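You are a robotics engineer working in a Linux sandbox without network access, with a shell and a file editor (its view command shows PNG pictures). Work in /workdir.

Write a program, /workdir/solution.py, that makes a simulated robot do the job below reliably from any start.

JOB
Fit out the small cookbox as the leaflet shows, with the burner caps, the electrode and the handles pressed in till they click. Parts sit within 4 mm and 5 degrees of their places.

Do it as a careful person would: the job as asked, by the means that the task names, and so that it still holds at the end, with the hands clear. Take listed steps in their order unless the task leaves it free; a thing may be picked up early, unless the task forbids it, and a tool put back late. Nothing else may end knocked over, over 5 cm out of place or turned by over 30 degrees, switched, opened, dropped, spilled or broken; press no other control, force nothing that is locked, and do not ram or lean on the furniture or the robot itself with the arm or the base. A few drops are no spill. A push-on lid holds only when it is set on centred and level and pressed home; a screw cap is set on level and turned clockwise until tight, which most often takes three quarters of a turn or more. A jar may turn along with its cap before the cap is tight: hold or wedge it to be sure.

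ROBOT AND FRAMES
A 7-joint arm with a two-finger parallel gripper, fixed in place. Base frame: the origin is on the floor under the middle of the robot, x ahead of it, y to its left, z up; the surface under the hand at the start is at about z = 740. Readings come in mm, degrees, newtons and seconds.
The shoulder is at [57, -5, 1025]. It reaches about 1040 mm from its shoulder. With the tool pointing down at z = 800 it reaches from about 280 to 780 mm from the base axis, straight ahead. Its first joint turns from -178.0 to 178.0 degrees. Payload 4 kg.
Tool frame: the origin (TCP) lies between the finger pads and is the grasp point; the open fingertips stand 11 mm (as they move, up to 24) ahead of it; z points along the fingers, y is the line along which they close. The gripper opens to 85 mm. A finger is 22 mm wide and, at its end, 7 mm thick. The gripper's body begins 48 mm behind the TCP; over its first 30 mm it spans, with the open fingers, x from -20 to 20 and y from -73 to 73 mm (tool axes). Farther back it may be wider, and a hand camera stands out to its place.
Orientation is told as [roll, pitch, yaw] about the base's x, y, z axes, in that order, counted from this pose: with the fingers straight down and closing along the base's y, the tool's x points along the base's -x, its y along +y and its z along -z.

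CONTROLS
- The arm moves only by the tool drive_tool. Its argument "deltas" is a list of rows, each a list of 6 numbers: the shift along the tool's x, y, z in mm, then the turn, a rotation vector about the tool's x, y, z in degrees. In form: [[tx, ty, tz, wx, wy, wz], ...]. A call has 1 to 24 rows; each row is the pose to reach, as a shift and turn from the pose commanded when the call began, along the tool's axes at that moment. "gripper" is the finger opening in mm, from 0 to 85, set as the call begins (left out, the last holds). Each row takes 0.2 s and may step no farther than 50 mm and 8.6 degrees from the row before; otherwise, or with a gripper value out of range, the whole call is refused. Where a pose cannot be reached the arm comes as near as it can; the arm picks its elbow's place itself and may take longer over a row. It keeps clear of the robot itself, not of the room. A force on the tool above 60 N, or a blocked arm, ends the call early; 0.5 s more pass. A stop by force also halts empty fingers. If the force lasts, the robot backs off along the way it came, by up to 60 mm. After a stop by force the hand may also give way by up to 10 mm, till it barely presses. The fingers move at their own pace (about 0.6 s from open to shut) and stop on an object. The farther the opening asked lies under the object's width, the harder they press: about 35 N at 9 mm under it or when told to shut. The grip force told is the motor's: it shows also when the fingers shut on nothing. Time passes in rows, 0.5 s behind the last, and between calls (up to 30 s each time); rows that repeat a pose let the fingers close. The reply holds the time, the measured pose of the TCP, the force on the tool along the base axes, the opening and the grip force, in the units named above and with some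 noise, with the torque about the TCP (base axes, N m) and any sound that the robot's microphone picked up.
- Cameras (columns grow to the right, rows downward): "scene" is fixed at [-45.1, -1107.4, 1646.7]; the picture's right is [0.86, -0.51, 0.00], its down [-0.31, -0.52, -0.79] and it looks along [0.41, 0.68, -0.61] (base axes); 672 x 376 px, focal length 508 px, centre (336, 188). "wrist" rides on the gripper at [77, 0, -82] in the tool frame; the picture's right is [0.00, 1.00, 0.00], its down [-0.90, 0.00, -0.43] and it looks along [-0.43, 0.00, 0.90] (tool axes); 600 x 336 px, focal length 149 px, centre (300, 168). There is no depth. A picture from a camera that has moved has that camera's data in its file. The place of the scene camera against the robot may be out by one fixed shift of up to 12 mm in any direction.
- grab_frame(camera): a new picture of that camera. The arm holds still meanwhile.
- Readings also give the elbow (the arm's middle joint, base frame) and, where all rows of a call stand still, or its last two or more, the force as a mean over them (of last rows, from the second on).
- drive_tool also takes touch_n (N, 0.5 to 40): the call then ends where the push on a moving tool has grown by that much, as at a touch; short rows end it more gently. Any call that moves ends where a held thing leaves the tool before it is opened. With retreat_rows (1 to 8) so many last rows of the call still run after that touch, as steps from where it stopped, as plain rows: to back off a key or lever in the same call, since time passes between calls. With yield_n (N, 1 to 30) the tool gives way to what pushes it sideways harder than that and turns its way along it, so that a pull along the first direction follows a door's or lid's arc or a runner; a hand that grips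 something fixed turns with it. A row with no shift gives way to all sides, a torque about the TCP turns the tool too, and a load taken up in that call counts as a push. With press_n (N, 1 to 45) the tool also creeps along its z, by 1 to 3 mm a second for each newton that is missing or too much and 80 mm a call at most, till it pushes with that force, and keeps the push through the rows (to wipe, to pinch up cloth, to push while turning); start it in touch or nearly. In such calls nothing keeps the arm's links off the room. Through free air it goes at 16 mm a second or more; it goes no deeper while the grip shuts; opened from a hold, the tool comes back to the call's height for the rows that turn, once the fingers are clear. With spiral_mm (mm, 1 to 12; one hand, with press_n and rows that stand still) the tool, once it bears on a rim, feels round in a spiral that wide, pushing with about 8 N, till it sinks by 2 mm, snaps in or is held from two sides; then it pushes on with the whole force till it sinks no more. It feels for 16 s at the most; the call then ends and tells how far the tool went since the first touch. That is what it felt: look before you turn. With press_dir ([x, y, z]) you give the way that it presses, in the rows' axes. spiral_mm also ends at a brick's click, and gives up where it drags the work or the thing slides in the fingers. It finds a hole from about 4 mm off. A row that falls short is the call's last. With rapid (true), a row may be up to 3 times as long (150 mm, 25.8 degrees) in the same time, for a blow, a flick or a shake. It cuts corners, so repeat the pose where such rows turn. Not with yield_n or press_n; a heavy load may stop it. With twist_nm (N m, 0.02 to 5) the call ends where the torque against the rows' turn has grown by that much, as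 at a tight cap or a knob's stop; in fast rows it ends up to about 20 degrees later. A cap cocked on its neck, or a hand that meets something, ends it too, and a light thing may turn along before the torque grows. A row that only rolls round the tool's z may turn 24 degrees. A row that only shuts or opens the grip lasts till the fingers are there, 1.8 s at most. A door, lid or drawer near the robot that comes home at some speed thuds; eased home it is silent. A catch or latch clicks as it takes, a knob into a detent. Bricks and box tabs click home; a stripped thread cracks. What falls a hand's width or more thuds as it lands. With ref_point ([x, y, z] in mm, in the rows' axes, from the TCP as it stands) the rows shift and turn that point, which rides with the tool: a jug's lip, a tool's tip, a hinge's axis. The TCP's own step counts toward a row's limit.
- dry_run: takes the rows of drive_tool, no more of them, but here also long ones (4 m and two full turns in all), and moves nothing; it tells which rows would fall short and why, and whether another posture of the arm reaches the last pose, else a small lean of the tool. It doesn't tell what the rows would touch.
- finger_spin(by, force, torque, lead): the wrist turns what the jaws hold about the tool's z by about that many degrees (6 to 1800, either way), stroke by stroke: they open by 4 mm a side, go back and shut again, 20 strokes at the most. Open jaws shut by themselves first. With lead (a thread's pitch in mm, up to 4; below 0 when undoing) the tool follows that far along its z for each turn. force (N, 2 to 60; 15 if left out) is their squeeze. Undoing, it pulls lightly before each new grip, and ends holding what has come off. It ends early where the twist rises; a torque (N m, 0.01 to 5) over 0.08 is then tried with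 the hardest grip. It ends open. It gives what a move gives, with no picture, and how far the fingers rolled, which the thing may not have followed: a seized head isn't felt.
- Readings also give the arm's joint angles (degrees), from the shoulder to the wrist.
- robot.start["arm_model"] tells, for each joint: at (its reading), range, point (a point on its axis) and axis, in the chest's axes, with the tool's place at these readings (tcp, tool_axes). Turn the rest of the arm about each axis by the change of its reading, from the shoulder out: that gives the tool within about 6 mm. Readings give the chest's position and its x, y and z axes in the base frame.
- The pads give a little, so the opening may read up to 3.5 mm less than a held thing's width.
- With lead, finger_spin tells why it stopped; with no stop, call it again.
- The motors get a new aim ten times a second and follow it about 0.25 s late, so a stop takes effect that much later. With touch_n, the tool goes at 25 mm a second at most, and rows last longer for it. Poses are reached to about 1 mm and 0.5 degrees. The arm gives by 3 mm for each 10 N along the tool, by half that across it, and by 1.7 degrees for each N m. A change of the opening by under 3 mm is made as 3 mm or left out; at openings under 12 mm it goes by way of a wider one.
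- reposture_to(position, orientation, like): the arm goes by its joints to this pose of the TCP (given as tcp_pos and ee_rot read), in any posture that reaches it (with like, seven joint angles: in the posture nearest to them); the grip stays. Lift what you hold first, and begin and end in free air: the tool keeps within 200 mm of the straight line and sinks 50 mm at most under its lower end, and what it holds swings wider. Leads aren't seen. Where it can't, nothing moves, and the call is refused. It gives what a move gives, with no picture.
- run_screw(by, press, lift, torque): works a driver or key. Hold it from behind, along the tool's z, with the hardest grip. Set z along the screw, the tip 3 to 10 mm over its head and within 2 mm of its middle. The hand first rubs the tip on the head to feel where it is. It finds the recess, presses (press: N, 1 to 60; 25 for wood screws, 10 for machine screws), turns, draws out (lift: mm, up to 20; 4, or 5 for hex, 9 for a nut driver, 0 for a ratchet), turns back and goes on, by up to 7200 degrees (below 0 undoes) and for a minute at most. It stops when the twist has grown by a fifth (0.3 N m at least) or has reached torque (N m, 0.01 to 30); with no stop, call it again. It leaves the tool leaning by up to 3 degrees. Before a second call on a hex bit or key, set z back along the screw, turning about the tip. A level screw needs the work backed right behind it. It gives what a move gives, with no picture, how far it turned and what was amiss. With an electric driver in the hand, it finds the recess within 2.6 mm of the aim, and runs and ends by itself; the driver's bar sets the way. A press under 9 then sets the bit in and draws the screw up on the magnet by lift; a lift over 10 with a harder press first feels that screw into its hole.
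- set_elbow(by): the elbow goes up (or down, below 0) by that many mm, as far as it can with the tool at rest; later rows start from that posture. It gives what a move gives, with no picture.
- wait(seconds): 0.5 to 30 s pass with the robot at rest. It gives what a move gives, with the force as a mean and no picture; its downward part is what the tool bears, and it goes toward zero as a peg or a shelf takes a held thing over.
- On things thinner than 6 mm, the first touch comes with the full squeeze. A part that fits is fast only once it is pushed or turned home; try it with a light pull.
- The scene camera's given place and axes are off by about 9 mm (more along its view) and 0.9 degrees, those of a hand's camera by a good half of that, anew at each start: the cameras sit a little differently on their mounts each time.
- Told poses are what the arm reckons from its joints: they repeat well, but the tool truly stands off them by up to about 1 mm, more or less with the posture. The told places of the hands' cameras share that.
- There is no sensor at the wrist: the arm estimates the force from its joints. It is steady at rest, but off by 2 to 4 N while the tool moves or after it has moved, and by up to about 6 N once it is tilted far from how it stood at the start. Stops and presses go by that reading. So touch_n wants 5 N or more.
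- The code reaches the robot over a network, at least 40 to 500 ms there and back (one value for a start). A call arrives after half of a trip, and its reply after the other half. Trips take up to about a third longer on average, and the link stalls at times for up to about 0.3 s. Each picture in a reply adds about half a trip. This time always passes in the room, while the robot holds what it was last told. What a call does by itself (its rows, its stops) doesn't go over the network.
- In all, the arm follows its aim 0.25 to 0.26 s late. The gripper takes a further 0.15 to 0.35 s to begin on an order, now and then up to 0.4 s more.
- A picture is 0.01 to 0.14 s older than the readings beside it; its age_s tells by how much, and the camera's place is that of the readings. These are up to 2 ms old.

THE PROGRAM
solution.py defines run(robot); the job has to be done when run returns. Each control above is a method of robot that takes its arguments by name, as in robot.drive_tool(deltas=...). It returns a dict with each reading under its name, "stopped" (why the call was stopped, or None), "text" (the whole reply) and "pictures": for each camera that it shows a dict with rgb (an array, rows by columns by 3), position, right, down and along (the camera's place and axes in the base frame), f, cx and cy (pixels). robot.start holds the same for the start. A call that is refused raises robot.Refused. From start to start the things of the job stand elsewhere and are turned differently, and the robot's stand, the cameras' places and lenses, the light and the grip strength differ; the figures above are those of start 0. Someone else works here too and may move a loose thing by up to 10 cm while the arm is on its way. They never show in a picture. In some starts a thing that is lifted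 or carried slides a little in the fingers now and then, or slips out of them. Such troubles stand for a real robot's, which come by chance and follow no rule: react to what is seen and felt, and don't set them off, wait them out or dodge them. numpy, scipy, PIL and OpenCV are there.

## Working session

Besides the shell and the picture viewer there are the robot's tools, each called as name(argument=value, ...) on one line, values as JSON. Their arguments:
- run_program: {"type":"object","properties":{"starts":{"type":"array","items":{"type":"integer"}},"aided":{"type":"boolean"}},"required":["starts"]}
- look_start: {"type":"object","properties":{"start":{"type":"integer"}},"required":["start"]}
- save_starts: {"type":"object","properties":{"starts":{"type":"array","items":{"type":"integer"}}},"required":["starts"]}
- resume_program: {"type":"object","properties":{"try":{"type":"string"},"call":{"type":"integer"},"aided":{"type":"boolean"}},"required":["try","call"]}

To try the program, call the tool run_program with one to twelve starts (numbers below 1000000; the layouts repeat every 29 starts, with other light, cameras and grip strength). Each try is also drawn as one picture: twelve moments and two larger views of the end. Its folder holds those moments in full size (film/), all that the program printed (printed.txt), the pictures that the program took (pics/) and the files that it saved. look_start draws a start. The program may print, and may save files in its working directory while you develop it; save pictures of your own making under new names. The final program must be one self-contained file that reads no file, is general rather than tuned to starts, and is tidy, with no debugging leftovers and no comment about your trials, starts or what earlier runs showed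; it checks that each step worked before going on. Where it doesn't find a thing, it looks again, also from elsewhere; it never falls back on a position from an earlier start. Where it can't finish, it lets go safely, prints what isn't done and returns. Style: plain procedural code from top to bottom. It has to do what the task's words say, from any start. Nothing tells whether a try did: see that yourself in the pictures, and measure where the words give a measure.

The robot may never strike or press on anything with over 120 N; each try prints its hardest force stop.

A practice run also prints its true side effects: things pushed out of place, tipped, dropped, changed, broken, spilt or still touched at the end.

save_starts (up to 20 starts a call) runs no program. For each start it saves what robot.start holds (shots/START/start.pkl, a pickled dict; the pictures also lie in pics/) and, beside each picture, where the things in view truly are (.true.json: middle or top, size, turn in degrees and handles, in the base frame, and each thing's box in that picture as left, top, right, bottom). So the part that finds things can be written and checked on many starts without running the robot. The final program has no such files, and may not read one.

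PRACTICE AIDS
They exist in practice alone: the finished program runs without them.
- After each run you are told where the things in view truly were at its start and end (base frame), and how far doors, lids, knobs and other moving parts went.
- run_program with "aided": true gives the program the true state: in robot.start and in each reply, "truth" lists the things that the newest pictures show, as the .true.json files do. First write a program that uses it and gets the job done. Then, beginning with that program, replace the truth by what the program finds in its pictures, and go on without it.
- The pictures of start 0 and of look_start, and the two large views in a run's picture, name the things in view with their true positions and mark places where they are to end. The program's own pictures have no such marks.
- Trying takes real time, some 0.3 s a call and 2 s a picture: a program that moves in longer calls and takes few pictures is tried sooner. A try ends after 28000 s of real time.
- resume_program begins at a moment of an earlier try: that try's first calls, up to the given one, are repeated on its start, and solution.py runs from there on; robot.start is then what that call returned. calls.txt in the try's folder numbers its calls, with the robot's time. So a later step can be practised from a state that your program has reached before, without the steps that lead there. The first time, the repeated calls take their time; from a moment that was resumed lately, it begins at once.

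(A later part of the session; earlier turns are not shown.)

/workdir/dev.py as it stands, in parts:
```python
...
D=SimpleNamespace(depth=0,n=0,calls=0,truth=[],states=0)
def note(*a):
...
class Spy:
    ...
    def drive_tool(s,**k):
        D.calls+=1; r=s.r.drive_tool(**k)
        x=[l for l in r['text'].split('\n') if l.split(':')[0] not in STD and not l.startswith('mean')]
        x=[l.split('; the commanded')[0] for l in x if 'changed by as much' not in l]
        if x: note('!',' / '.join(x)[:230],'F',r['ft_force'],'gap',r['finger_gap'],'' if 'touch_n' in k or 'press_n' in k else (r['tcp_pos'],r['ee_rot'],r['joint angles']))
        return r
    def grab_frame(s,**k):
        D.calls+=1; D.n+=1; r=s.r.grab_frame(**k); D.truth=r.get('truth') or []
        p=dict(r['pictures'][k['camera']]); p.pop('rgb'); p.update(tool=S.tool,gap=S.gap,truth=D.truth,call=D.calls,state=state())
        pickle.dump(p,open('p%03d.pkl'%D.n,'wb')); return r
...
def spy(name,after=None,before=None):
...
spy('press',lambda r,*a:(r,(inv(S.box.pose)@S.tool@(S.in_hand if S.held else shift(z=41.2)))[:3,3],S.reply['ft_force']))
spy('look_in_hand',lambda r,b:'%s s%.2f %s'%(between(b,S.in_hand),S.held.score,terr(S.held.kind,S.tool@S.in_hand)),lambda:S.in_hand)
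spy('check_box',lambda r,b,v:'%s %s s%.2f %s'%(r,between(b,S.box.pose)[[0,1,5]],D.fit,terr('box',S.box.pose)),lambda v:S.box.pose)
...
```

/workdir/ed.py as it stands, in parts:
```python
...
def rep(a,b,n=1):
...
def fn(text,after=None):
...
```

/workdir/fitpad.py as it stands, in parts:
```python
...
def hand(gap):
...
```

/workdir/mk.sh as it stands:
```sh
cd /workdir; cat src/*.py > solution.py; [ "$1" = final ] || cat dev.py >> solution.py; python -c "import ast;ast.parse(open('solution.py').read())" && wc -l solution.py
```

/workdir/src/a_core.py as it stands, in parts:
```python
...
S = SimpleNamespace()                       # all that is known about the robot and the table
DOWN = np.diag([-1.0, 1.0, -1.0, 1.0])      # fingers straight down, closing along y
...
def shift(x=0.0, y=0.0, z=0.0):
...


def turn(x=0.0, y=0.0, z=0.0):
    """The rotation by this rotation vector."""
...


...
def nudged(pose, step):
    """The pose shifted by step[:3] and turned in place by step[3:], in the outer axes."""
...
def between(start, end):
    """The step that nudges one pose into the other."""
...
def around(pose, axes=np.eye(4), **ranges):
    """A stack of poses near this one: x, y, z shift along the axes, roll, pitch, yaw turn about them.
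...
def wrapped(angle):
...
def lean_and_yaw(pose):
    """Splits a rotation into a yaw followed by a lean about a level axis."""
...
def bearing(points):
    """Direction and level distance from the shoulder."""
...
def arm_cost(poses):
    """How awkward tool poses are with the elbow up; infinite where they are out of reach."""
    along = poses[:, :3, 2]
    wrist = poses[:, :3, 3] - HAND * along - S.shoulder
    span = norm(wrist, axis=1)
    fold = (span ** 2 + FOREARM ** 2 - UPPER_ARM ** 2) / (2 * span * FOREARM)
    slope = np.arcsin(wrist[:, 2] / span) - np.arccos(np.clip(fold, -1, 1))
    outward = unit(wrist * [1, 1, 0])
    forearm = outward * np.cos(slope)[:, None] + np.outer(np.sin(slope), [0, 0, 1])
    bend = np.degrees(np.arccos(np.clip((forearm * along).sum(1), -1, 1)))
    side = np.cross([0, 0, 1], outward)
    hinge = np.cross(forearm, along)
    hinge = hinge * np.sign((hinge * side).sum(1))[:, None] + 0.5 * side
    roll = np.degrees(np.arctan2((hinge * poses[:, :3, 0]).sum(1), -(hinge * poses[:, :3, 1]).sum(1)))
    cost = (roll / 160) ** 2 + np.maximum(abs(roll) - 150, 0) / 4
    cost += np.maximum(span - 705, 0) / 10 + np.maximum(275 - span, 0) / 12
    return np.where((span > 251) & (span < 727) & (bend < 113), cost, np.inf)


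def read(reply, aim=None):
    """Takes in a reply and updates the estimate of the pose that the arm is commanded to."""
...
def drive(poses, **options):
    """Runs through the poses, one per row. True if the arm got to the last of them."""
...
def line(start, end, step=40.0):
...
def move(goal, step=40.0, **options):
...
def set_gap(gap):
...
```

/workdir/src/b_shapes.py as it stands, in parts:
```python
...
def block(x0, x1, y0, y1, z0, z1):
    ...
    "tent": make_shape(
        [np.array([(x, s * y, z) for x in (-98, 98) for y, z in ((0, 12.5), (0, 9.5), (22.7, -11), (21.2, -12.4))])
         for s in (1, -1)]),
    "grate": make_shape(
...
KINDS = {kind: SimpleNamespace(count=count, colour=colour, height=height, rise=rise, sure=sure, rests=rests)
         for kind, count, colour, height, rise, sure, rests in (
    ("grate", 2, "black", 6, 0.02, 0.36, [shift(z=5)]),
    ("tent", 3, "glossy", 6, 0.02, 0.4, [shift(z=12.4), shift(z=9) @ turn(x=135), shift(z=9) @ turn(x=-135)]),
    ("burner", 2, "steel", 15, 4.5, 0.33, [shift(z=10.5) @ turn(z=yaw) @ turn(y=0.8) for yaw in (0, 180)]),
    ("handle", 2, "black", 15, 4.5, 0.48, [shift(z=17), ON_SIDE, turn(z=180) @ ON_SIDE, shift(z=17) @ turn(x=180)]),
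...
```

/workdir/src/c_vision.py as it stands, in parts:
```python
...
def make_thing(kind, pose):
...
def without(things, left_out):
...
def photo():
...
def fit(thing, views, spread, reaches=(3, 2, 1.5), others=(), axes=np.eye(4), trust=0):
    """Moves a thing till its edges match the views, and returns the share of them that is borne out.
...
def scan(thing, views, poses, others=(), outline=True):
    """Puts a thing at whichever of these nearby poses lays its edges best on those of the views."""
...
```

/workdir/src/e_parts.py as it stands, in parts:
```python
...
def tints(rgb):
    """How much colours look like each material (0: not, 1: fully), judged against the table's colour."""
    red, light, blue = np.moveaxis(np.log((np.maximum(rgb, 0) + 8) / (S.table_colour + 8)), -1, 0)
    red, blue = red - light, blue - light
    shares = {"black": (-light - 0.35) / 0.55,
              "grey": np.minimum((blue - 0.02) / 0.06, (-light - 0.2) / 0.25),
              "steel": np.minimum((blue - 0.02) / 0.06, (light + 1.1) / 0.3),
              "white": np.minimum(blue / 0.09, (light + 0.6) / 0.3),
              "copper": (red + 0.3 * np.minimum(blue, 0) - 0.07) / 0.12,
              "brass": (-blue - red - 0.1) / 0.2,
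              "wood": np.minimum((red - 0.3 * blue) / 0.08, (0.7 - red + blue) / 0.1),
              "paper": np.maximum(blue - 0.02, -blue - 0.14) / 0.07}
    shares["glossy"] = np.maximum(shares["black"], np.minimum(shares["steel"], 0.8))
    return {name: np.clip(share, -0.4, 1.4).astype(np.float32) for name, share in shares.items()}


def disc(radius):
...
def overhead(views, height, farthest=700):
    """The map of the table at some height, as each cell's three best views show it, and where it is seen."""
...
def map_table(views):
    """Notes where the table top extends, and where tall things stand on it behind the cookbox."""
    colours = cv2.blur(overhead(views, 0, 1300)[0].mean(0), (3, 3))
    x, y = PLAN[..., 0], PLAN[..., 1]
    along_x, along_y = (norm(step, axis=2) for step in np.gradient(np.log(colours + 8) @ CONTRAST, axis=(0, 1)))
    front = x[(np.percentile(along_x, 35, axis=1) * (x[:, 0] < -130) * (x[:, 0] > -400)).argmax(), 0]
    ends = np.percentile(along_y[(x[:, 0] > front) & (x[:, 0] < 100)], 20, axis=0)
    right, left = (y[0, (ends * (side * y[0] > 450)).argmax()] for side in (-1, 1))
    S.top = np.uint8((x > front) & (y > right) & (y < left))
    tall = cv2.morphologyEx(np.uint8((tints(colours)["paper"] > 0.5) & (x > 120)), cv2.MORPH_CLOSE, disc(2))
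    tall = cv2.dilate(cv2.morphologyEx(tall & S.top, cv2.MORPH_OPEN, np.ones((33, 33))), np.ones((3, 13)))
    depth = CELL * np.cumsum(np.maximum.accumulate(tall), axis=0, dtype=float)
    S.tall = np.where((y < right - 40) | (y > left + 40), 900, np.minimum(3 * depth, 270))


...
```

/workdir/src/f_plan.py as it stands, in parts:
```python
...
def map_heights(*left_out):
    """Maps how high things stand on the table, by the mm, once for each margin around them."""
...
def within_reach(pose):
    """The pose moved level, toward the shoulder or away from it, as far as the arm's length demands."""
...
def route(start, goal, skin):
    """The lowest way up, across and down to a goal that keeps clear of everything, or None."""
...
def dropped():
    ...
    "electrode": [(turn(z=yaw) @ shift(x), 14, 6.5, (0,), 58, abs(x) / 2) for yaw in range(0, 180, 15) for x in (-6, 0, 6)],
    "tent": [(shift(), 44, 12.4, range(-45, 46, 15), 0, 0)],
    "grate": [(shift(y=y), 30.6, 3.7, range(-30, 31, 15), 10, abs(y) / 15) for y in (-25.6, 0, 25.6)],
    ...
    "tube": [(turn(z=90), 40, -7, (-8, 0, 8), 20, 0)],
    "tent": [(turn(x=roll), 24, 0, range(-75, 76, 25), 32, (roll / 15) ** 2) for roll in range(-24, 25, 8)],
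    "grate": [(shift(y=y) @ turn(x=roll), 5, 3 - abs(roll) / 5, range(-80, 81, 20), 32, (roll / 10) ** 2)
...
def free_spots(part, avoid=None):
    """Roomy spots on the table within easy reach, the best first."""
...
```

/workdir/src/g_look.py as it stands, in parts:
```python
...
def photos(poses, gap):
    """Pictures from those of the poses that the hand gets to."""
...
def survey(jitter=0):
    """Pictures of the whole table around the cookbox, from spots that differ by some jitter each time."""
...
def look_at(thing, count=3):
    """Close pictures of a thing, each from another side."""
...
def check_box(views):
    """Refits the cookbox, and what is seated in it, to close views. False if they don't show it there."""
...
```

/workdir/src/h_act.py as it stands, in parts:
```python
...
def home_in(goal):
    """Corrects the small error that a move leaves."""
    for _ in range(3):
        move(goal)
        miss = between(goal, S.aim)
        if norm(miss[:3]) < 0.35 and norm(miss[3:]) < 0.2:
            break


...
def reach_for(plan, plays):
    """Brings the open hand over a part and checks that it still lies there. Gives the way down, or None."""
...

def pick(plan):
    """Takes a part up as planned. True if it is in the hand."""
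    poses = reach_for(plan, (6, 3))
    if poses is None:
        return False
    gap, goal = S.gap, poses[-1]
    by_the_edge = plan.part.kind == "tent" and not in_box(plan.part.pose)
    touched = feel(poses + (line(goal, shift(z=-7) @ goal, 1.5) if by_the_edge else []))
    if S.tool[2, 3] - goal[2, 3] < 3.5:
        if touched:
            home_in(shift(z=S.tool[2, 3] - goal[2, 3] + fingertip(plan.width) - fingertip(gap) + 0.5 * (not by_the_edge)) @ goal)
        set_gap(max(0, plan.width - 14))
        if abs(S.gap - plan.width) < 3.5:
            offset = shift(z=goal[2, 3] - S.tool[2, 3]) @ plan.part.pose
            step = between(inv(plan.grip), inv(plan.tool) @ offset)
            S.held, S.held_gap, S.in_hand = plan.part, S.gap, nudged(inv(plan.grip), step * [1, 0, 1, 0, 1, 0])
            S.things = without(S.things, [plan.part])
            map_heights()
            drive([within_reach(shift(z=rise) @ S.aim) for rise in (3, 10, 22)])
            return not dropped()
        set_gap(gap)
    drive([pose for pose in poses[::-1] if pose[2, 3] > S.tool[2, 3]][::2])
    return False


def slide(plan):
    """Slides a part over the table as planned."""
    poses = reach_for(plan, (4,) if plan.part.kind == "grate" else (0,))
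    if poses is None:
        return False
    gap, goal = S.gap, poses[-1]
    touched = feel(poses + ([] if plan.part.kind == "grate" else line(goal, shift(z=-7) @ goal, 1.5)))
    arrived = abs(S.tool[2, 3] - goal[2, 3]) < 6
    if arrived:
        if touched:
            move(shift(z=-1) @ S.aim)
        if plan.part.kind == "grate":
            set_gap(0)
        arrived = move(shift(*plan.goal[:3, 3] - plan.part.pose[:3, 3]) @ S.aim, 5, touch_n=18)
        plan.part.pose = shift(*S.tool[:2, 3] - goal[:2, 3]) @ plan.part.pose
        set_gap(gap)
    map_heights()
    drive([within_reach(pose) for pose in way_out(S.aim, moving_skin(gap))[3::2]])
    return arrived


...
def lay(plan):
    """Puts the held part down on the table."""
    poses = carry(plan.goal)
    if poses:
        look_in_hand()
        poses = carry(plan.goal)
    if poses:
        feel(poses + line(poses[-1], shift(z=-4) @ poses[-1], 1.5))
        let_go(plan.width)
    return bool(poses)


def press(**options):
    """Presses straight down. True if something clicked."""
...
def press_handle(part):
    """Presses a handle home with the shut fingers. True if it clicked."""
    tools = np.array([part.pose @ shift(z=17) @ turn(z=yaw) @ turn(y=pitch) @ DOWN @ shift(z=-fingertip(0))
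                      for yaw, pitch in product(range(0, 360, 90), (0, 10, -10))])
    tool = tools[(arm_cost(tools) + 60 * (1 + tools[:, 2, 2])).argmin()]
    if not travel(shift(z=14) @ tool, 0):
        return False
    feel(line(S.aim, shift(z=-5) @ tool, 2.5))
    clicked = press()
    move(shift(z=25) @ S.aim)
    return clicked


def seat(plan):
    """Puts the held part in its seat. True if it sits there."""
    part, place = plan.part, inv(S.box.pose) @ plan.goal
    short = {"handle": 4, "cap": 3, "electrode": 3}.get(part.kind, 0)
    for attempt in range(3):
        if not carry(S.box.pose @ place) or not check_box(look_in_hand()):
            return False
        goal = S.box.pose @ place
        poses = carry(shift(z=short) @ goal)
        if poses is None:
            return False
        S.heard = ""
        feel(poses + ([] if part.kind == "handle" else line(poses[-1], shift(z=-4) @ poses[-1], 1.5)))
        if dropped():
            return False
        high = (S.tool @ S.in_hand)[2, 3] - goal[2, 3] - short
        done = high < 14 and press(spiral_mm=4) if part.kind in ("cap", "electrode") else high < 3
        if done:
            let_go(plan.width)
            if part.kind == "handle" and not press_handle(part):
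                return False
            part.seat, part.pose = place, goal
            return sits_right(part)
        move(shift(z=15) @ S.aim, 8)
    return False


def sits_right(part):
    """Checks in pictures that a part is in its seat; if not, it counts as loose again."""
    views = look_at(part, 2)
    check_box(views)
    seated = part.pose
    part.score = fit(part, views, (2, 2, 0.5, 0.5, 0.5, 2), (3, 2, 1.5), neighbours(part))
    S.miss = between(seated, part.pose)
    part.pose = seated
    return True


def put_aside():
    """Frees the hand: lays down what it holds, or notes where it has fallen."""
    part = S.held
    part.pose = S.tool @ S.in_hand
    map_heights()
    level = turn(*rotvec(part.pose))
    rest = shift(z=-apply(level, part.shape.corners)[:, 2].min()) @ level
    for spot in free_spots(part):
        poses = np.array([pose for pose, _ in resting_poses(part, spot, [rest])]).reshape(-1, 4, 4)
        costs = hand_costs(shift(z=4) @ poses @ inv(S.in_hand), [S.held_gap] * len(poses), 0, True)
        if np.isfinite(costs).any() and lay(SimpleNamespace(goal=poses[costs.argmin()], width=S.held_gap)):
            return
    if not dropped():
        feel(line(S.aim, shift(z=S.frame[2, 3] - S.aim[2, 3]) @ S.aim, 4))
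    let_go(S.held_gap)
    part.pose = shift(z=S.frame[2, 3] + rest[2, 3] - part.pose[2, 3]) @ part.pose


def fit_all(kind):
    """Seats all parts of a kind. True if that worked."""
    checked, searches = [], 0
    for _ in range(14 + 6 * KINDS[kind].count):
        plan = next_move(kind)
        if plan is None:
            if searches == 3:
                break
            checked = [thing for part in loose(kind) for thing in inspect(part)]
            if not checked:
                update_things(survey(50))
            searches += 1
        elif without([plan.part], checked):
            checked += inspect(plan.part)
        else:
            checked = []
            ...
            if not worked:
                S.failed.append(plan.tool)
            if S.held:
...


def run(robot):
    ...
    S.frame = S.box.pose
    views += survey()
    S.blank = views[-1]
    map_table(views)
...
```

```bash
cd /workdir && grep -v "changed by as much" runs/014_start2/log.txt | sed -n 37,62p | cut -c1-260 | head -16; python - <<'E'
from ed import *
rep('''        [np.array([(x, s * y, z) for x in (-98, 98) for y, z in ((0, 12.5), (0, 9.5), (22.7, -11), (21.2, -12.4))])
         for s in (1, -1)]),''','''        [np.array([(x, s * y, z) for x in (-97, 97) for y, z in ((0, 12.2), (0, 10.4), (22, -3.4), (22, -5.2))])
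         for s in (1, -1)] + [block(-97, 97, s * 20.5, s * 22, -12.4, -3.4) for s in (1, -1)]),''')
rep("0.02, 0.4, [shift(z=12.4), shift(z=9) @ turn(x=135), shift(z=9) @ turn(x=-135)])","0.02, 0.44, [shift(z=12.4), shift(z=10) @ turn(x=145), shift(z=10) @ turn(x=-145)])")
rep('"tent": [(shift(), 44, 12.4, range(-45, 46, 15), 0, 0)],','"tent": [(shift(), 44, 11.6, range(-60, 61, 15), 20, 0)],')
rep('"tent": [(turn(x=roll), 24, 0, range','"tent": [(turn(x=roll), 30, -1.6, range')
rep('''    hinge = hinge * np.sign((hinge * side).sum(1))[:, None] + 0.5 * side
''','''    crook = (hinge * side).sum(1)
    hinge = hinge + 0.5 * side
''')
rep('''np.maximum(275 - span, 0) / 12
    return np.where((span > 251) & (span < 727) & (bend < 113), cost, np.inf)''','''np.maximum(275 - span, 0) / 12 + 6 * np.maximum(0.35 - crook, 0)
    return np.where((span > 251) & (span < 727) & (bend < 113) & (crook > 0.1), cost, np.inf)''')
rep('''overhead(views, 0, 1300)[0].mean(0), (3, 3))
''','''overhead(views, 0)[0].mean(0), (3, 3))
    distant = cv2.blur(overhead(views, 0, 1500)[0].mean(0), (3, 3))
''')
rep('''"paper": np.maximum(blue - 0.02, -blue - 0.14) / 0.07}''','''"paper": (blue - 0.02) / 0.07,
              "card": (-blue - 0.14) / 0.07}''')
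rep('''    tall = cv2.morphologyEx(np.uint8((tints(colours)["paper"] > 0.5) & (x > 120)), cv2.MORPH_CLOSE, disc(2))
    tall = cv2.dilate(cv2.morphologyEx(tall & S.top, cv2.MORPH_OPEN, np.ones((33, 33))), np.ones((3, 13)))
''','''    tall = np.zeros_like(S.top)
    for tint, size, margin in (tints(colours)["paper"], 33, 13), (tints(distant)["card"], 17, 25):
        patches = cv2.morphologyEx(np.uint8((tint > 0.5) & (x > 120)), cv2.MORPH_CLOSE, disc(2)) & S.top
        tall |= cv2.dilate(cv2.morphologyEx(patches, cv2.MORPH_OPEN, np.ones((size, size))), np.ones((3, margin)))
''')
fn('''
def feel(poses, beyond=0):
    """Runs gently through the poses, and on down by some mm, till the hand touches something. True if it did."""
    goal = poses[-1]
    poses = poses + (line(goal, shift(z=-beyond) @ goal, 1.5) if beyond else [])
    if drive(poses, touch_n=6) or dropped():
        return False
    if S.tool[2, 3] - goal[2, 3] < 3:
        return True
    return not drive([pose for pose in poses if pose[2, 3] < S.tool[2, 3]], touch_n=7)
''')
fn('''
def pick(plan):
    """Takes a part up as planned. True if it is in the hand."""
    poses = reach_for(plan, (6, 3))
    if poses is None:
        return False
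    gap, goal = S.gap, poses[-1]
    if feel(poses):
        move(shift(z=1.5) @ S.aim)
    short = S.tool[2, 3] - goal[2, 3]
    if short < 4:
        set_gap(max(0, plan.width - 14))
        if abs(S.gap - plan.width) < 3.5:
            step = between(inv(plan.grip), inv(shift(z=short) @ plan.tool) @ plan.part.pose)
            S.held, S.held_gap, S.in_hand = plan.part, S.gap, nudged(inv(plan.grip), step * [1, 0, 1, 0, 1, 0])
            S.things = without(S.things, [plan.part])
            look_in_hand(False)
            map_heights()
            drive([within_reach(shift(z=rise) @ S.aim) for rise in (3, 10, 22)])
            return not dropped()
        set_gap(gap)
    drive([pose for pose in poses[::-1] if pose[2, 3] > S.tool[2, 3]][::2])
    return False
''')
rep('''feel(poses + ([] if plan.part.kind == "grate" else line(goal, shift(z=-7) @ goal, 1.5)))''','''feel(poses, 0 if plan.part.kind == "grate" else 8)''')
rep('''feel(poses + line(poses[-1], shift(z=-4) @ poses[-1], 1.5))''','''feel(poses, 5)''')
rep('''feel(line(S.aim, shift(z=-5) @ tool, 2.5))''','''feel(line(S.aim, tool, 2.5), 6)''')
rep('''feel(poses + ([] if part.kind == "handle" else line(poses[-1], shift(z=-4) @ poses[-1], 1.5)))''','''feel(poses, 0 if part.kind == "handle" else 5)''')
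fn('''
def look_in_hand(carried=True):
    """Measures how the part sits in the fingers, where it may have slid or swung if carried. Gives the picture."""
    views, part = [photo()], S.held
    part.pose = S.tool @ S.in_hand
    moved, axes = make_thing(part.kind, part.pose), turn(*-lean_and_yaw(S.tool @ DOWN)[0]) @ S.tool
    spread = (0.4, 0.1, 1.5, 0.1, 1, 0.1) if carried else (1, 0.1, 0.3, 0.1, 0.4, 0.1)
    part.score = fit(part, views, spread, axes=axes)
    if carried:
        scan(moved, views, around(moved.pose, axes, z=(10, 1), pitch=(18, 1.5)))
        moved.score = fit(moved, views, (1, 0.1, 1.5, 0.1, 2, 0.1), axes=axes)
        if moved.score > 1.15 * part.score:
            part.pose, part.score = moved.pose, moved.score
    S.in_hand = inv(S.tool) @ part.pose
    return views
''')
rep('''        done = high < 14 and press(spiral_mm=4) if part.kind in ("cap", "electrode") else high < 3
''','''        done = high < 3
        if part.kind in ("cap", "electrode"):
            done = press() if done else attempt > 0 and high < 12 and (press(spiral_mm=3) or press())
''')
rep('''    for spot in free_spots(part):
        poses = np.array''','''    for spot in free_spots(part):
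        if dropped():
            break
        poses = np.array''')
rep('''    views = look_at(part, 2)
    check_box(views)''','''    views = look_into_box()
    check_box(views)''')
fn('''
def look_into_box():
    """Pictures of the cookbox, each time from the same four places."""
    return photos([S.frame @ shift(x, y, 150) @ turn(z=180) @ DOWN
                   for x, y in ((-95, -80), (-10, -80), (-10, 80), (-95, 80))], 0)
''',after='survey')
rep('''    views += survey()
''','''    look_into_box()
    views += survey()
''')
rep('''    for _ in range(3):
        poses = route(S.aim, goal,''','''    for _ in range(3):
        if S.reply["joint angles"][5] < -20:
            unflip_wrist()
        poses = route(S.aim, goal,''')
fn('''
def unflip_wrist():
    """Brings the arm back to its usual posture, high over the table."""
    angle = bearing(S.tool[:3, 3])[0]
    high = shift(*S.shoulder) @ turn(z=angle) @ shift(380) @ turn(z=180) @ DOWN
    move(within_reach(shift(z=high[2, 3] - S.aim[2, 3]) @ S.aim))
    try:
        read(S.robot.reposture_to(position=high[:3, 3].tolist(), orientation=[0, 0, float(wrapped(angle + 180))],
                                  like=[float(angle), 15, 0, 90, 0, 75, 0]))
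    except S.robot.Refused:
        print("The wrist could not be turned back.")
''',after='route')
rep("for _ in range(14 + 6 * KINDS[kind].count):","for _ in range(8 + 4 * KINDS[kind].count):")
E
python - <<'E'
s=open('/workdir/dev.py').read()
s=s.replace("    def grab_frame(s,**k):","    def reposture_to(s,**k):\n        D.calls+=1; note('REPOSTURE',S.reply['joint angles']); r=s.r.reposture_to(**k); note(r['joint angles']); return r\n    def grab_frame(s,**k):")
s=s.replace("D.calls+=1; r=s.r.drive_tool(**k)","D.calls+=1; r=s.r.drive_tool(**k); print(D.calls,r['t'],len(k['deltas']),r['tcp_pos'],r['ee_rot'],r['joint angles'],r['ft_force'],r['finger_gap'],{a:b for a,b in k.items() if a!='deltas'},file=open('moves.txt','a'))")
s=s.replace("spy('look_in_hand',lambda r,b:","spy('look_in_hand',lambda r,b,*a:").replace("lambda:S.in_hand)","lambda *a:S.in_hand)")
open('/workdir/dev.py','w').write(s)
E
bash mk.sh
```

```text
 265 c122 p44  study cap [-163.4   17.3    8.7] yaw22 tilt0 s1.84 TRUE[-0.5 -0.6  0.5] t0 views 3 
 265 c122 p44  >> seat cap cost 0.4 lean 0,0 grip [ 0.  0. 19.] to [67.8 72.  47.9] yaw0 tilt0
 273 c125 p45   reach_for (array([-0.3, -0. ,  0. ]), 's0.61', 'TRUE[-0.5 -0.6  0.5] t0') 
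 277 c128 p45   ! stopped in row 3: the held thing left the tool; the commanded pose is now the measured one F [0.0, -0.3, -0.1] gap 2.1 ([356.0, 158.5, 789.2], [0.0, 0.1, -157.9], [36.1, 30.4, 10.9, 127.0, -13.8, 23.6, 8.1])
 279 c128 p45  pick (False, 2.1) 
 279 c128 p45    travel ('FAILED', '[  -2.  -228.    45.6] yaw-68 tilt180', '[-163.9   17.1   49.4] yaw22 tilt180') 
 279 c128 p45   lay False 
 279 c128 p45    travel ('FAILED', '[ -18.  -286.    45.6] yaw-8 tilt180', '[-163.9   17.1   49.4] yaw22 tilt180') 
 279 c128 p45   lay False 
 279 c128 p45    travel ('FAILED', '[  58.  -224.    45.6] yaw-8 tilt180', '[-163.9   17.1   49.4] yaw22 tilt180') 
 279 c128 p45   lay False 
 279 c128 p45    travel ('FAILED', '[ -62.  -224.    45.6] yaw22 tilt180', '[-163.9   17.1   49.4] yaw22 tilt180') 
 279 c128 p45   lay False 
 279 c128 p45    travel ('FAILED', '[ -48.  -338.    45.6] yaw-38 tilt180', '[-163.9   17.1   49.4] yaw22 tilt180') 
 279 c128 p45   lay False 
 279 c128 p45    travel ('FAILED', '[ -64.  -396.    45.6] yaw-38 tilt180', '[-163.9   17.1   49.4] yaw22 tilt180') 
1549 solution.py
```

run_program(starts=[0,1,2,3,4,5,6,7,8,9], aided=true)

```text
start 0: the program ran to its end; ended at 718 s after 459 calls; force stops 0; side effects: none; picture: runs/015_start0/film.png
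truly, at the start (base frame, mm): short burner middle [389.0, 365.0, 754.0], turned -166.0 degrees; small grate middle [436.0, -461.0, 745.0], turned -22.0 degrees; short burner middle [453.0, 269.0, 759.0], turned 180.0 degrees; small grate middle [678.0, -434.0, 745.0], turned -8.0 degrees; short heat tent middle [528.0, 258.0, 752.0], turned -166.0 degrees; short heat tent middle [649.0, 278.0, 752.0], turned 12.0 degrees; short heat tent middle [797.0, 265.0, 752.0], turned 23.0 degrees; crossover tube middle [453.0, -10.0, 747.0], turned -69.0 degrees; burner cap middle [437.0, 119.0, 749.0], turned 82.0 degrees; burner cap middle [410.0, 169.0, 749.0], turned 131.0 degrees; carry handle middle [396.0, 19.0, 763.0], turned 0.0 degrees; carry handle middle [457.0, -274.0, 757.0], turned -69.0 degrees; spark electrode middle [476.0, 72.0, 760.0], turned -43.0 degrees; small cookbox middle [619.0, -59.0, 786.0], turned -90.0 degrees
truly, at the end (base frame, mm): small grate middle [620.0, 8.0, 827.0], turned 90.0 degrees; small grate middle [620.0, -127.0, 827.0], turned 90.0 degrees; short heat tent middle [618.0, 13.0, 806.0], turned 90.0 degrees; short heat tent middle [619.0, -59.0, 806.0], turned -90.0 degrees; short heat tent middle [620.0, -131.0, 806.0], turned 90.0 degrees; crossover tube middle [640.0, -60.0, 778.0], turned 90.0 degrees; carry handle middle [619.0, 96.0, 823.0], turned -90.0 degrees; carry handle middle [619.0, -214.0, 823.0], turned -90.0 degrees; small cookbox middle [619.0, -59.0, 786.0], turned -90.0 degrees
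The cookbox is fitted out.

start 1: the program ran to its end; ended at 875 s after 555 calls; force stops 0; side effects: none; picture: runs/015_start1/film.png
truly, at the start (base frame, mm): short burner middle [226.0, 376.0, 750.0], turned 123.0 degrees; small grate middle [562.0, -24.0, 745.0], turned 45.0 degrees; short burner middle [235.0, 596.0, 750.0], turned -136.0 degrees; small grate middle [807.0, 106.0, 745.0], turned 93.0 degrees; short heat tent middle [159.0, 510.0, 752.0], turned 42.0 degrees; short heat tent middle [475.0, 550.0, 752.0], turned 49.0 degrees; short heat tent middle [303.0, 601.0, 752.0], turned 46.0 degrees; crossover tube middle [311.0, 295.0, 747.0], turned 143.0 degrees; burner cap middle [340.0, 481.0, 749.0], turned -159.0 degrees; carry handle middle [70.0, 347.0, 750.0], turned 46.0 degrees; carry handle middle [379.0, 110.0, 763.0], turned 45.0 degrees; spark electrode middle [422.0, 189.0, 760.0], turned -163.0 degrees; small cookbox middle [479.0, 325.0, 786.0], turned -45.0 degrees
truly, at the end (base frame, mm): short burner middle [427.0, 374.0, 778.0], turned -45.0 degrees; small grate middle [433.0, 373.0, 827.0], turned 135.0 degrees; short burner middle [529.0, 273.0, 778.0], turned -45.0 degrees; small grate middle [528.0, 279.0, 827.0], turned 135.0 degrees; short heat tent middle [429.0, 376.0, 806.0], turned -45.0 degrees; short heat tent middle [530.0, 274.0, 806.0], turned -45.0 degrees; short heat tent middle [480.0, 326.0, 806.0], turned -45.0 degrees; crossover tube middle [494.0, 340.0, 778.0], turned -45.0 degrees; carry handle middle [589.0, 216.0, 823.0], turned 135.0 degrees; carry handle middle [370.0, 435.0, 823.0], turned 135.0 degrees; small cookbox middle [479.0, 325.0, 786.0], turned -45.0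 degrees
The cookbox is fitted out.

start 2: the program ran to its end; ended at 901 s after 542 calls; force stops 0; side effects: none; picture: runs/015_start2/film.png
truly, at the start (base frame, mm): short burner middle [299.0, 469.0, 759.0], turned 180.0 degrees; small grate middle [325.0, -176.0, 745.0], turned 2.0 degrees; short burner middle [353.0, 469.0, 759.0], turned 180.0 degrees; small grate middle [643.0, -278.0, 745.0], turned -147.0 degrees; short heat tent middle [420.0, 448.0, 752.0], turned -2.0 degrees; short heat tent middle [491.0, 432.0, 752.0], turned 2.0 degrees; short heat tent middle [648.0, 433.0, 752.0], turned -166.0 degrees; crossover tube middle [368.0, 260.0, 747.0], turned -69.0 degrees; burner cap middle [356.0, 158.0, 749.0], turned -123.0 degrees; burner cap middle [323.0, 344.0, 749.0], turned -157.0 degrees; carry handle middle [254.0, 0.0, 757.0], turned -171.0 degrees; carry handle middle [255.0, 133.0, 757.0], turned 177.0 degrees; spark electrode middle [249.0, 411.0, 760.0], turned -22.0 degrees; small cookbox middle [519.0, 141.0, 786.0], turned -90.0 degrees
truly, at the end (base frame, mm): small grate middle [520.0, 208.0, 827.0], turned 90.0 degrees; small grate middle [520.0, 74.0, 827.0], turned -90.0 degrees; short heat tent middle [519.0, 141.0, 806.0], turned -90.0 degrees; short heat tent middle [519.0, 70.0, 806.0], turned -90.0 degrees; short heat tent middle [520.0, 212.0, 806.0], turned 90.0 degrees; crossover tube middle [540.0, 141.0, 778.0], turned -90.0 degrees; carry handle middle [519.0, 296.0, 823.0], turned -90.0 degrees; carry handle middle [519.0, -14.0, 823.0], turned 90.0 degrees; small cookbox middle [519.0, 141.0, 786.0], turned -90.0 degrees; cookbox leaflet middle [767.0, 87.0, 873.0],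 turned -86.0 degrees
The cookbox is fitted out.

start 3: the program ran to its end; ended at 1099 s after 717 calls; force stops 0; side effects: none; picture: runs/015_start3/film.png
truly, at the start (base frame, mm): short burner middle [414.0, 245.0, 751.0], turned -6.0 degrees; small grate middle [521.0, -434.0, 745.0], turned -10.0 degrees; short burner middle [503.0, 269.0, 759.0], turned 180.0 degrees; small grate middle [812.0, -382.0, 745.0], turned -90.0 degrees; short heat tent middle [599.0, 278.0, 752.0], turned 0.0 degrees; short heat tent middle [665.0, 273.0, 752.0], turned 3.0 degrees; short heat tent middle [754.0, 358.0, 752.0], turned 166.0 degrees; crossover tube middle [533.0, 18.0, 747.0], turned -84.0 degrees; burner cap middle [470.0, 134.0, 749.0], turned 132.0 degrees; burner cap middle [485.0, -194.0, 749.0], turned 34.0 degrees; carry handle middle [446.0, 19.0, 763.0], turned 0.0 degrees; carry handle middle [412.0, -160.0, 757.0], turned -2.0 degrees; spark electrode middle [549.0, 165.0, 760.0], turned -61.0 degrees
truly, at the end (base frame, mm): small grate middle [670.0, 8.0, 827.0], turned 90.0 degrees; small grate middle [664.0, -125.0, 832.0], turned 90.0 degrees; short heat tent middle [670.0, -60.0, 806.0], turned -90.0 degrees; short heat tent middle [669.0, 12.0, 806.0], turned -90.0 degrees; short heat tent middle [669.0, -132.0, 806.0], turned 90.0 degrees; crossover tube middle [689.0, -59.0, 778.0], turned 90.0 degrees; carry handle middle [669.0, 96.0, 823.0], turned -90.0 degrees; carry handle middle [669.0, -214.0, 823.0], turned 91.0 degrees; small cookbox middle [669.0, -59.0, 786.0], turned -90.0 degrees; cookbox leaflet middle [903.0, -58.0, 873.0], turned -87.0 degrees
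The cookbox is fitted out.

start 4: the program ran to its end; ended at 841 s after 499 calls; force stops 0; side effects: none; picture: runs/015_start4/film.png
truly, at the start (base frame, mm): short burner middle [299.0, 469.0, 759.0], turned 180.0 degrees; small grate middle [325.0, -205.0, 745.0], turned 171.0 degrees; short burner middle [353.0, 469.0, 759.0], turned 180.0 degrees; small grate middle [587.0, -230.0, 745.0], turned 95.0 degrees; short heat tent middle [417.0, 508.0, 752.0], turned 3.0 degrees; short heat tent middle [498.0, 575.0, 752.0], turned -178.0 degrees; short heat tent middle [696.0, 459.0, 752.0], turned 22.0 degrees; crossover tube middle [253.0, 145.0, 747.0], turned -98.0 degrees; burner cap middle [346.0, 57.0, 749.0], turned -180.0 degrees; burner cap middle [358.0, -37.0, 749.0], turned 28.0 degrees; carry handle middle [437.0, 370.0, 757.0], turned 74.0 degrees; carry handle middle [575.0, -104.0, 757.0], turned 53.0 degrees; spark electrode middle [378.0, 47.0, 760.0], turned -170.0 degrees; small cookbox middle [519.0, 141.0, 786.0], turned -90.0 degrees
truly, at the end (base frame, mm): small grate middle [516.0, 210.0, 832.0], turned -90.0 degrees; small grate middle [520.0, 74.0, 827.0], turned 90.0 degrees; short heat tent middle [520.0, 70.0, 806.0], turned -90.0 degrees; short heat tent middle [519.0, 141.0, 806.0], turned 90.0 degrees; short heat tent middle [519.0, 214.0, 806.0], turned -90.0 degrees; crossover tube middle [538.0, 140.0, 778.0], turned 90.0 degrees; carry handle middle [437.0, 370.0, 757.0], turned 74.0 degrees; carry handle middle [575.0, -104.0, 757.0], turned 53.0 degrees; small cookbox middle [519.0, 141.0, 786.0], turned -90.0 degrees
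Not fitted: 1 x grate, 2 x handle

start 5: the program ran to its end; ended at 996 s after 505 calls; force stops 0; side effects: none; picture: runs/015_start5/film.png
truly, at the start (base frame, mm): short burner middle [499.0, 269.0, 759.0], turned 180.0 degrees; small grate middle [535.0, -386.0, 745.0], turned 4.0 degrees; short burner middle [553.0, 269.0, 759.0], turned 180.0 degrees; small grate middle [786.0, -441.0, 745.0], turned 93.0 degrees; short heat tent middle [619.0, 273.0, 752.0], turned 6.0 degrees; short heat tent middle [715.0, 275.0, 752.0], turned -14.0 degrees; short heat tent middle [848.0, 261.0, 752.0], turned -171.0 degrees; crossover tube middle [571.0, -122.0, 747.0], turned 96.0 degrees; burner cap middle [634.0, 135.0, 749.0], turned 78.0 degrees; burner cap middle [700.0, -295.0, 749.0], turned -113.0 degrees; carry handle middle [476.0, 131.0, 750.0], turned -79.0 degrees; carry handle middle [496.0, -140.0, 763.0], turned 0.0 degrees; spark electrode middle [462.0, 197.0, 760.0], turned 135.0 degrees
truly, at the end (base frame, mm): short burner middle [716.0, -131.0, 778.0], turned -90.0 degrees; small grate middle [535.0, -386.0, 745.0], turned 4.0 degrees; small grate middle [786.0, -441.0, 745.0], turned 93.0 degrees; short heat tent middle [719.0, 13.0, 806.0], turned -90.0 degrees; short heat tent middle [720.0, -59.0, 806.0], turned -90.0 degrees; short heat tent middle [736.0, 268.0, 752.0], turned 157.0 degrees; crossover tube middle [739.0, -55.0, 778.0], turned 90.0 degrees; burner cap middle [788.0, -131.0, 788.0], turned -162.0 degrees; carry handle middle [476.0, 131.0, 750.0], turned -79.0 degrees; carry handle middle [496.0, -140.0, 763.0], turned 0.0 degrees; small cookbox middle [719.0, -59.0, 786.0], turned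 -90.0 degrees
Not fitted: 1 x tent, 2 x grate, 2 x handle

start 6: the program ran to its end; ended at 926 s after 546 calls; force stops 0; side effects: none; picture: runs/015_start6/film.png
truly, at the start (base frame, mm): short burner middle [399.0, 269.0, 759.0], turned 180.0 degrees; small grate middle [456.0, -415.0, 745.0], turned 4.0 degrees; short burner middle [453.0, 269.0, 759.0], turned 180.0 degrees; small grate middle [682.0, -328.0, 745.0], turned -94.0 degrees; short heat tent middle [540.0, 278.0, 752.0], turned -5.0 degrees; short heat tent middle [774.0, 194.0, 752.0], turned -179.0 degrees; short heat tent middle [658.0, 249.0, 752.0], turned -160.0 degrees; crossover tube middle [482.0, 55.0, 747.0], turned -84.0 degrees; burner cap middle [483.0, -79.0, 749.0], turned 165.0 degrees; burner cap middle [437.0, 27.0, 749.0], turned -20.0 degrees; carry handle middle [396.0, 19.0, 763.0], turned 0.0 degrees; carry handle middle [489.0, -271.0, 757.0], turned 94.0 degrees; spark electrode middle [444.0, 120.0, 760.0], turned -36.0 degrees
truly, at the end (base frame, mm): small grate middle [620.0, 8.0, 827.0], turned 90.0 degrees; short burner middle [617.0, 13.0, 778.0], turned -90.0 degrees; small grate middle [620.0, -126.0, 827.0], turned -90.0 degrees; short heat tent middle [620.0, -59.0, 806.0], turned -90.0 degrees; short heat tent middle [619.0, -131.0, 806.0], turned 90.0 degrees; short heat tent middle [620.0, 13.0, 806.0], turned 90.0 degrees; crossover tube middle [640.0, -60.0, 778.0], turned 90.0 degrees; carry handle middle [619.0, -214.0, 823.0], turned -90.0 degrees; carry handle middle [619.0, 96.0, 823.0], turned 90.0 degrees; small cookbox middle [619.0, -59.0, 786.0], turned -90.0 degrees
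The cookbox is fitted out.

start 7: the program ran to its end; ended at 778 s after 473 calls; force stops 0; side effects: none; picture: runs/015_start7/film.png
truly, at the start (base frame, mm): short burner middle [426.0, 271.0, 756.0], turned -169.0 degrees; small grate middle [511.0, -299.0, 745.0], turned 0.0 degrees; short burner middle [471.0, 490.0, 752.0], turned 31.0 degrees; small grate middle [729.0, -274.0, 745.0], turned -32.0 degrees; short heat tent middle [592.0, 370.0, 752.0], turned 1.0 degrees; short heat tent middle [690.0, 411.0, 752.0], turned -6.0 degrees; short heat tent middle [787.0, 372.0, 752.0], turned 15.0 degrees; crossover tube middle [413.0, -58.0, 747.0], turned 92.0 degrees; burner cap middle [646.0, 257.0, 749.0], turned -28.0 degrees; burner cap middle [472.0, -170.0, 749.0], turned -104.0 degrees; carry handle middle [515.0, 176.0, 757.0], turned -156.0 degrees; carry handle middle [446.0, -40.0, 763.0], turned 0.0 degrees; spark electrode middle [401.0, 381.0, 760.0], turned -72.0 degrees; small cookbox middle [669.0, 41.0, 786.0], turned -90.0 degrees
truly, at the end (base frame, mm): small grate middle [670.0, -27.0, 827.0], turned 90.0 degrees; short burner middle [667.0, -31.0, 778.0], turned -90.0 degrees; small grate middle [671.0, 108.0, 827.0], turned -90.0 degrees; short heat tent middle [669.0, 41.0, 806.0], turned -90.0 degrees; short heat tent middle [669.0, -31.0, 806.0], turned -90.0 degrees; short heat tent middle [669.0, 112.0, 806.0], turned -90.0 degrees; crossover tube middle [690.0, 41.0, 778.0], turned -90.0 degrees; carry handle middle [669.0, 196.0, 823.0], turned -90.0 degrees; carry handle middle [669.0, -114.0, 823.0], turned 90.0 degrees; small cookbox middle [669.0, 41.0, 786.0], turned -90.0 degrees
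The cookbox is fitted out.

start 8: the program ran to its end; ended at 1073 s after 615 calls; force stops 0; side effects: none; picture: runs/015_start8/film.png
truly, at the start (base frame, mm): short burner middle [363.0, 270.0, 750.0], turned 0.0 degrees; small grate middle [485.0, -465.0, 745.0], turned 38.0 degrees; short burner middle [453.0, 219.0, 759.0], turned 180.0 degrees; small grate middle [719.0, -449.0, 745.0], turned -175.0 degrees; short heat tent middle [517.0, 198.0, 752.0], turned 4.0 degrees; short heat tent middle [742.0, 174.0, 752.0], turned 8.0 degrees; short heat tent middle [605.0, 206.0, 752.0], turned 1.0 degrees; crossover tube middle [479.0, -97.0, 747.0], turned 80.0 degrees; burner cap middle [467.0, -2.0, 749.0], turned 75.0 degrees; burner cap middle [443.0, 60.0, 749.0], turned -123.0 degrees; carry handle middle [396.0, -31.0, 763.0], turned 0.0 degrees; carry handle middle [396.0, -190.0, 763.0], turned 0.0 degrees; spark electrode middle [352.0, 70.0, 760.0], turned -95.0 degrees
truly, at the end (base frame, mm): short burner middle [616.0, -36.0, 778.0], turned -90.0 degrees; small grate middle [619.0, -42.0, 827.0], turned 90.0 degrees; short burner middle [617.0, -180.0, 778.0], turned -90.0 degrees; small grate middle [620.0, -176.0, 827.0], turned -90.0 degrees; short heat tent middle [619.0, -181.0, 806.0], turned -90.0 degrees; short heat tent middle [619.0, -37.0, 806.0], turned -90.0 degrees; short heat tent middle [619.0, -108.0, 806.0], turned -90.0 degrees; crossover tube middle [639.0, -109.0, 778.0], turned -90.0 degrees; carry handle middle [619.0, -264.0, 823.0], turned 90.0 degrees; carry handle middle [619.0, 46.0, 823.0], turned 90.0 degrees; small cookbox middle [619.0, -109.0, 786.0], turned -90.0 degrees
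The cookbox is fitted out.

start 9: the program ran to its end; ended at 386 s after 198 calls; force stops 0; side effects: none; picture: runs/015_start9/film.png
truly, at the start (base frame, mm): short burner middle [399.0, 369.0, 759.0], turned 180.0 degrees; small grate middle [464.0, -263.0, 745.0], turned 175.0 degrees; short burner middle [453.0, 369.0, 759.0], turned 180.0 degrees; small grate middle [687.0, -315.0, 745.0], turned 150.0 degrees; short heat tent middle [532.0, 394.0, 752.0], turned 0.0 degrees; short heat tent middle [611.0, 366.0, 752.0], turned 0.0 degrees; short heat tent middle [754.0, 338.0, 752.0], turned -75.0 degrees; crossover tube middle [582.0, 233.0, 747.0], turned 3.0 degrees; burner cap middle [454.0, -109.0, 749.0], turned 105.0 degrees; burner cap middle [437.0, 228.0, 749.0], turned 121.0 degrees; carry handle middle [396.0, 119.0, 763.0], turned 0.0 degrees; carry handle middle [396.0, -40.0, 763.0], turned 0.0 degrees; spark electrode middle [449.0, 187.0, 760.0], turned 130.0 degrees; small cookbox middle [619.0, 41.0, 786.0], turned -90.0 degrees
truly, at the end (base frame, mm): short burner middle [617.0, -31.0, 778.0], turned -90.0 degrees; small grate middle [464.0, -263.0, 745.0], turned 175.0 degrees; short burner middle [617.0, 112.0, 778.0], turned -90.0 degrees; small grate middle [687.0, -315.0, 745.0], turned 150.0 degrees; short heat tent middle [532.0, 394.0, 752.0], turned 0.0 degrees; short heat tent middle [611.0, 366.0, 752.0], turned 0.0 degrees; short heat tent middle [754.0, 338.0, 752.0], turned -75.0 degrees; crossover tube middle [582.0, 233.0, 747.0], turned 3.0 degrees; burner cap middle [563.0, 20.0, 763.0], turned 97.0 degrees; burner cap middle [688.0, -31.0, 788.0], turned 38.0 degrees; carry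 handle middle [396.0, 119.0, 763.0], turned 0.0 degrees; carry handle middle [396.0, -40.0, 763.0], turned 0.0 degrees; spark electrode middle [449.0, 187.0, 760.0], turned 130.0 degrees; small cookbox middle [619.0, 41.0, 786.0], turned -90.0 degrees
Not fitted: 1 x cap, 1 x tube, 1 x electrode, 3 x tent, 2 x grate, 2 x handle
```

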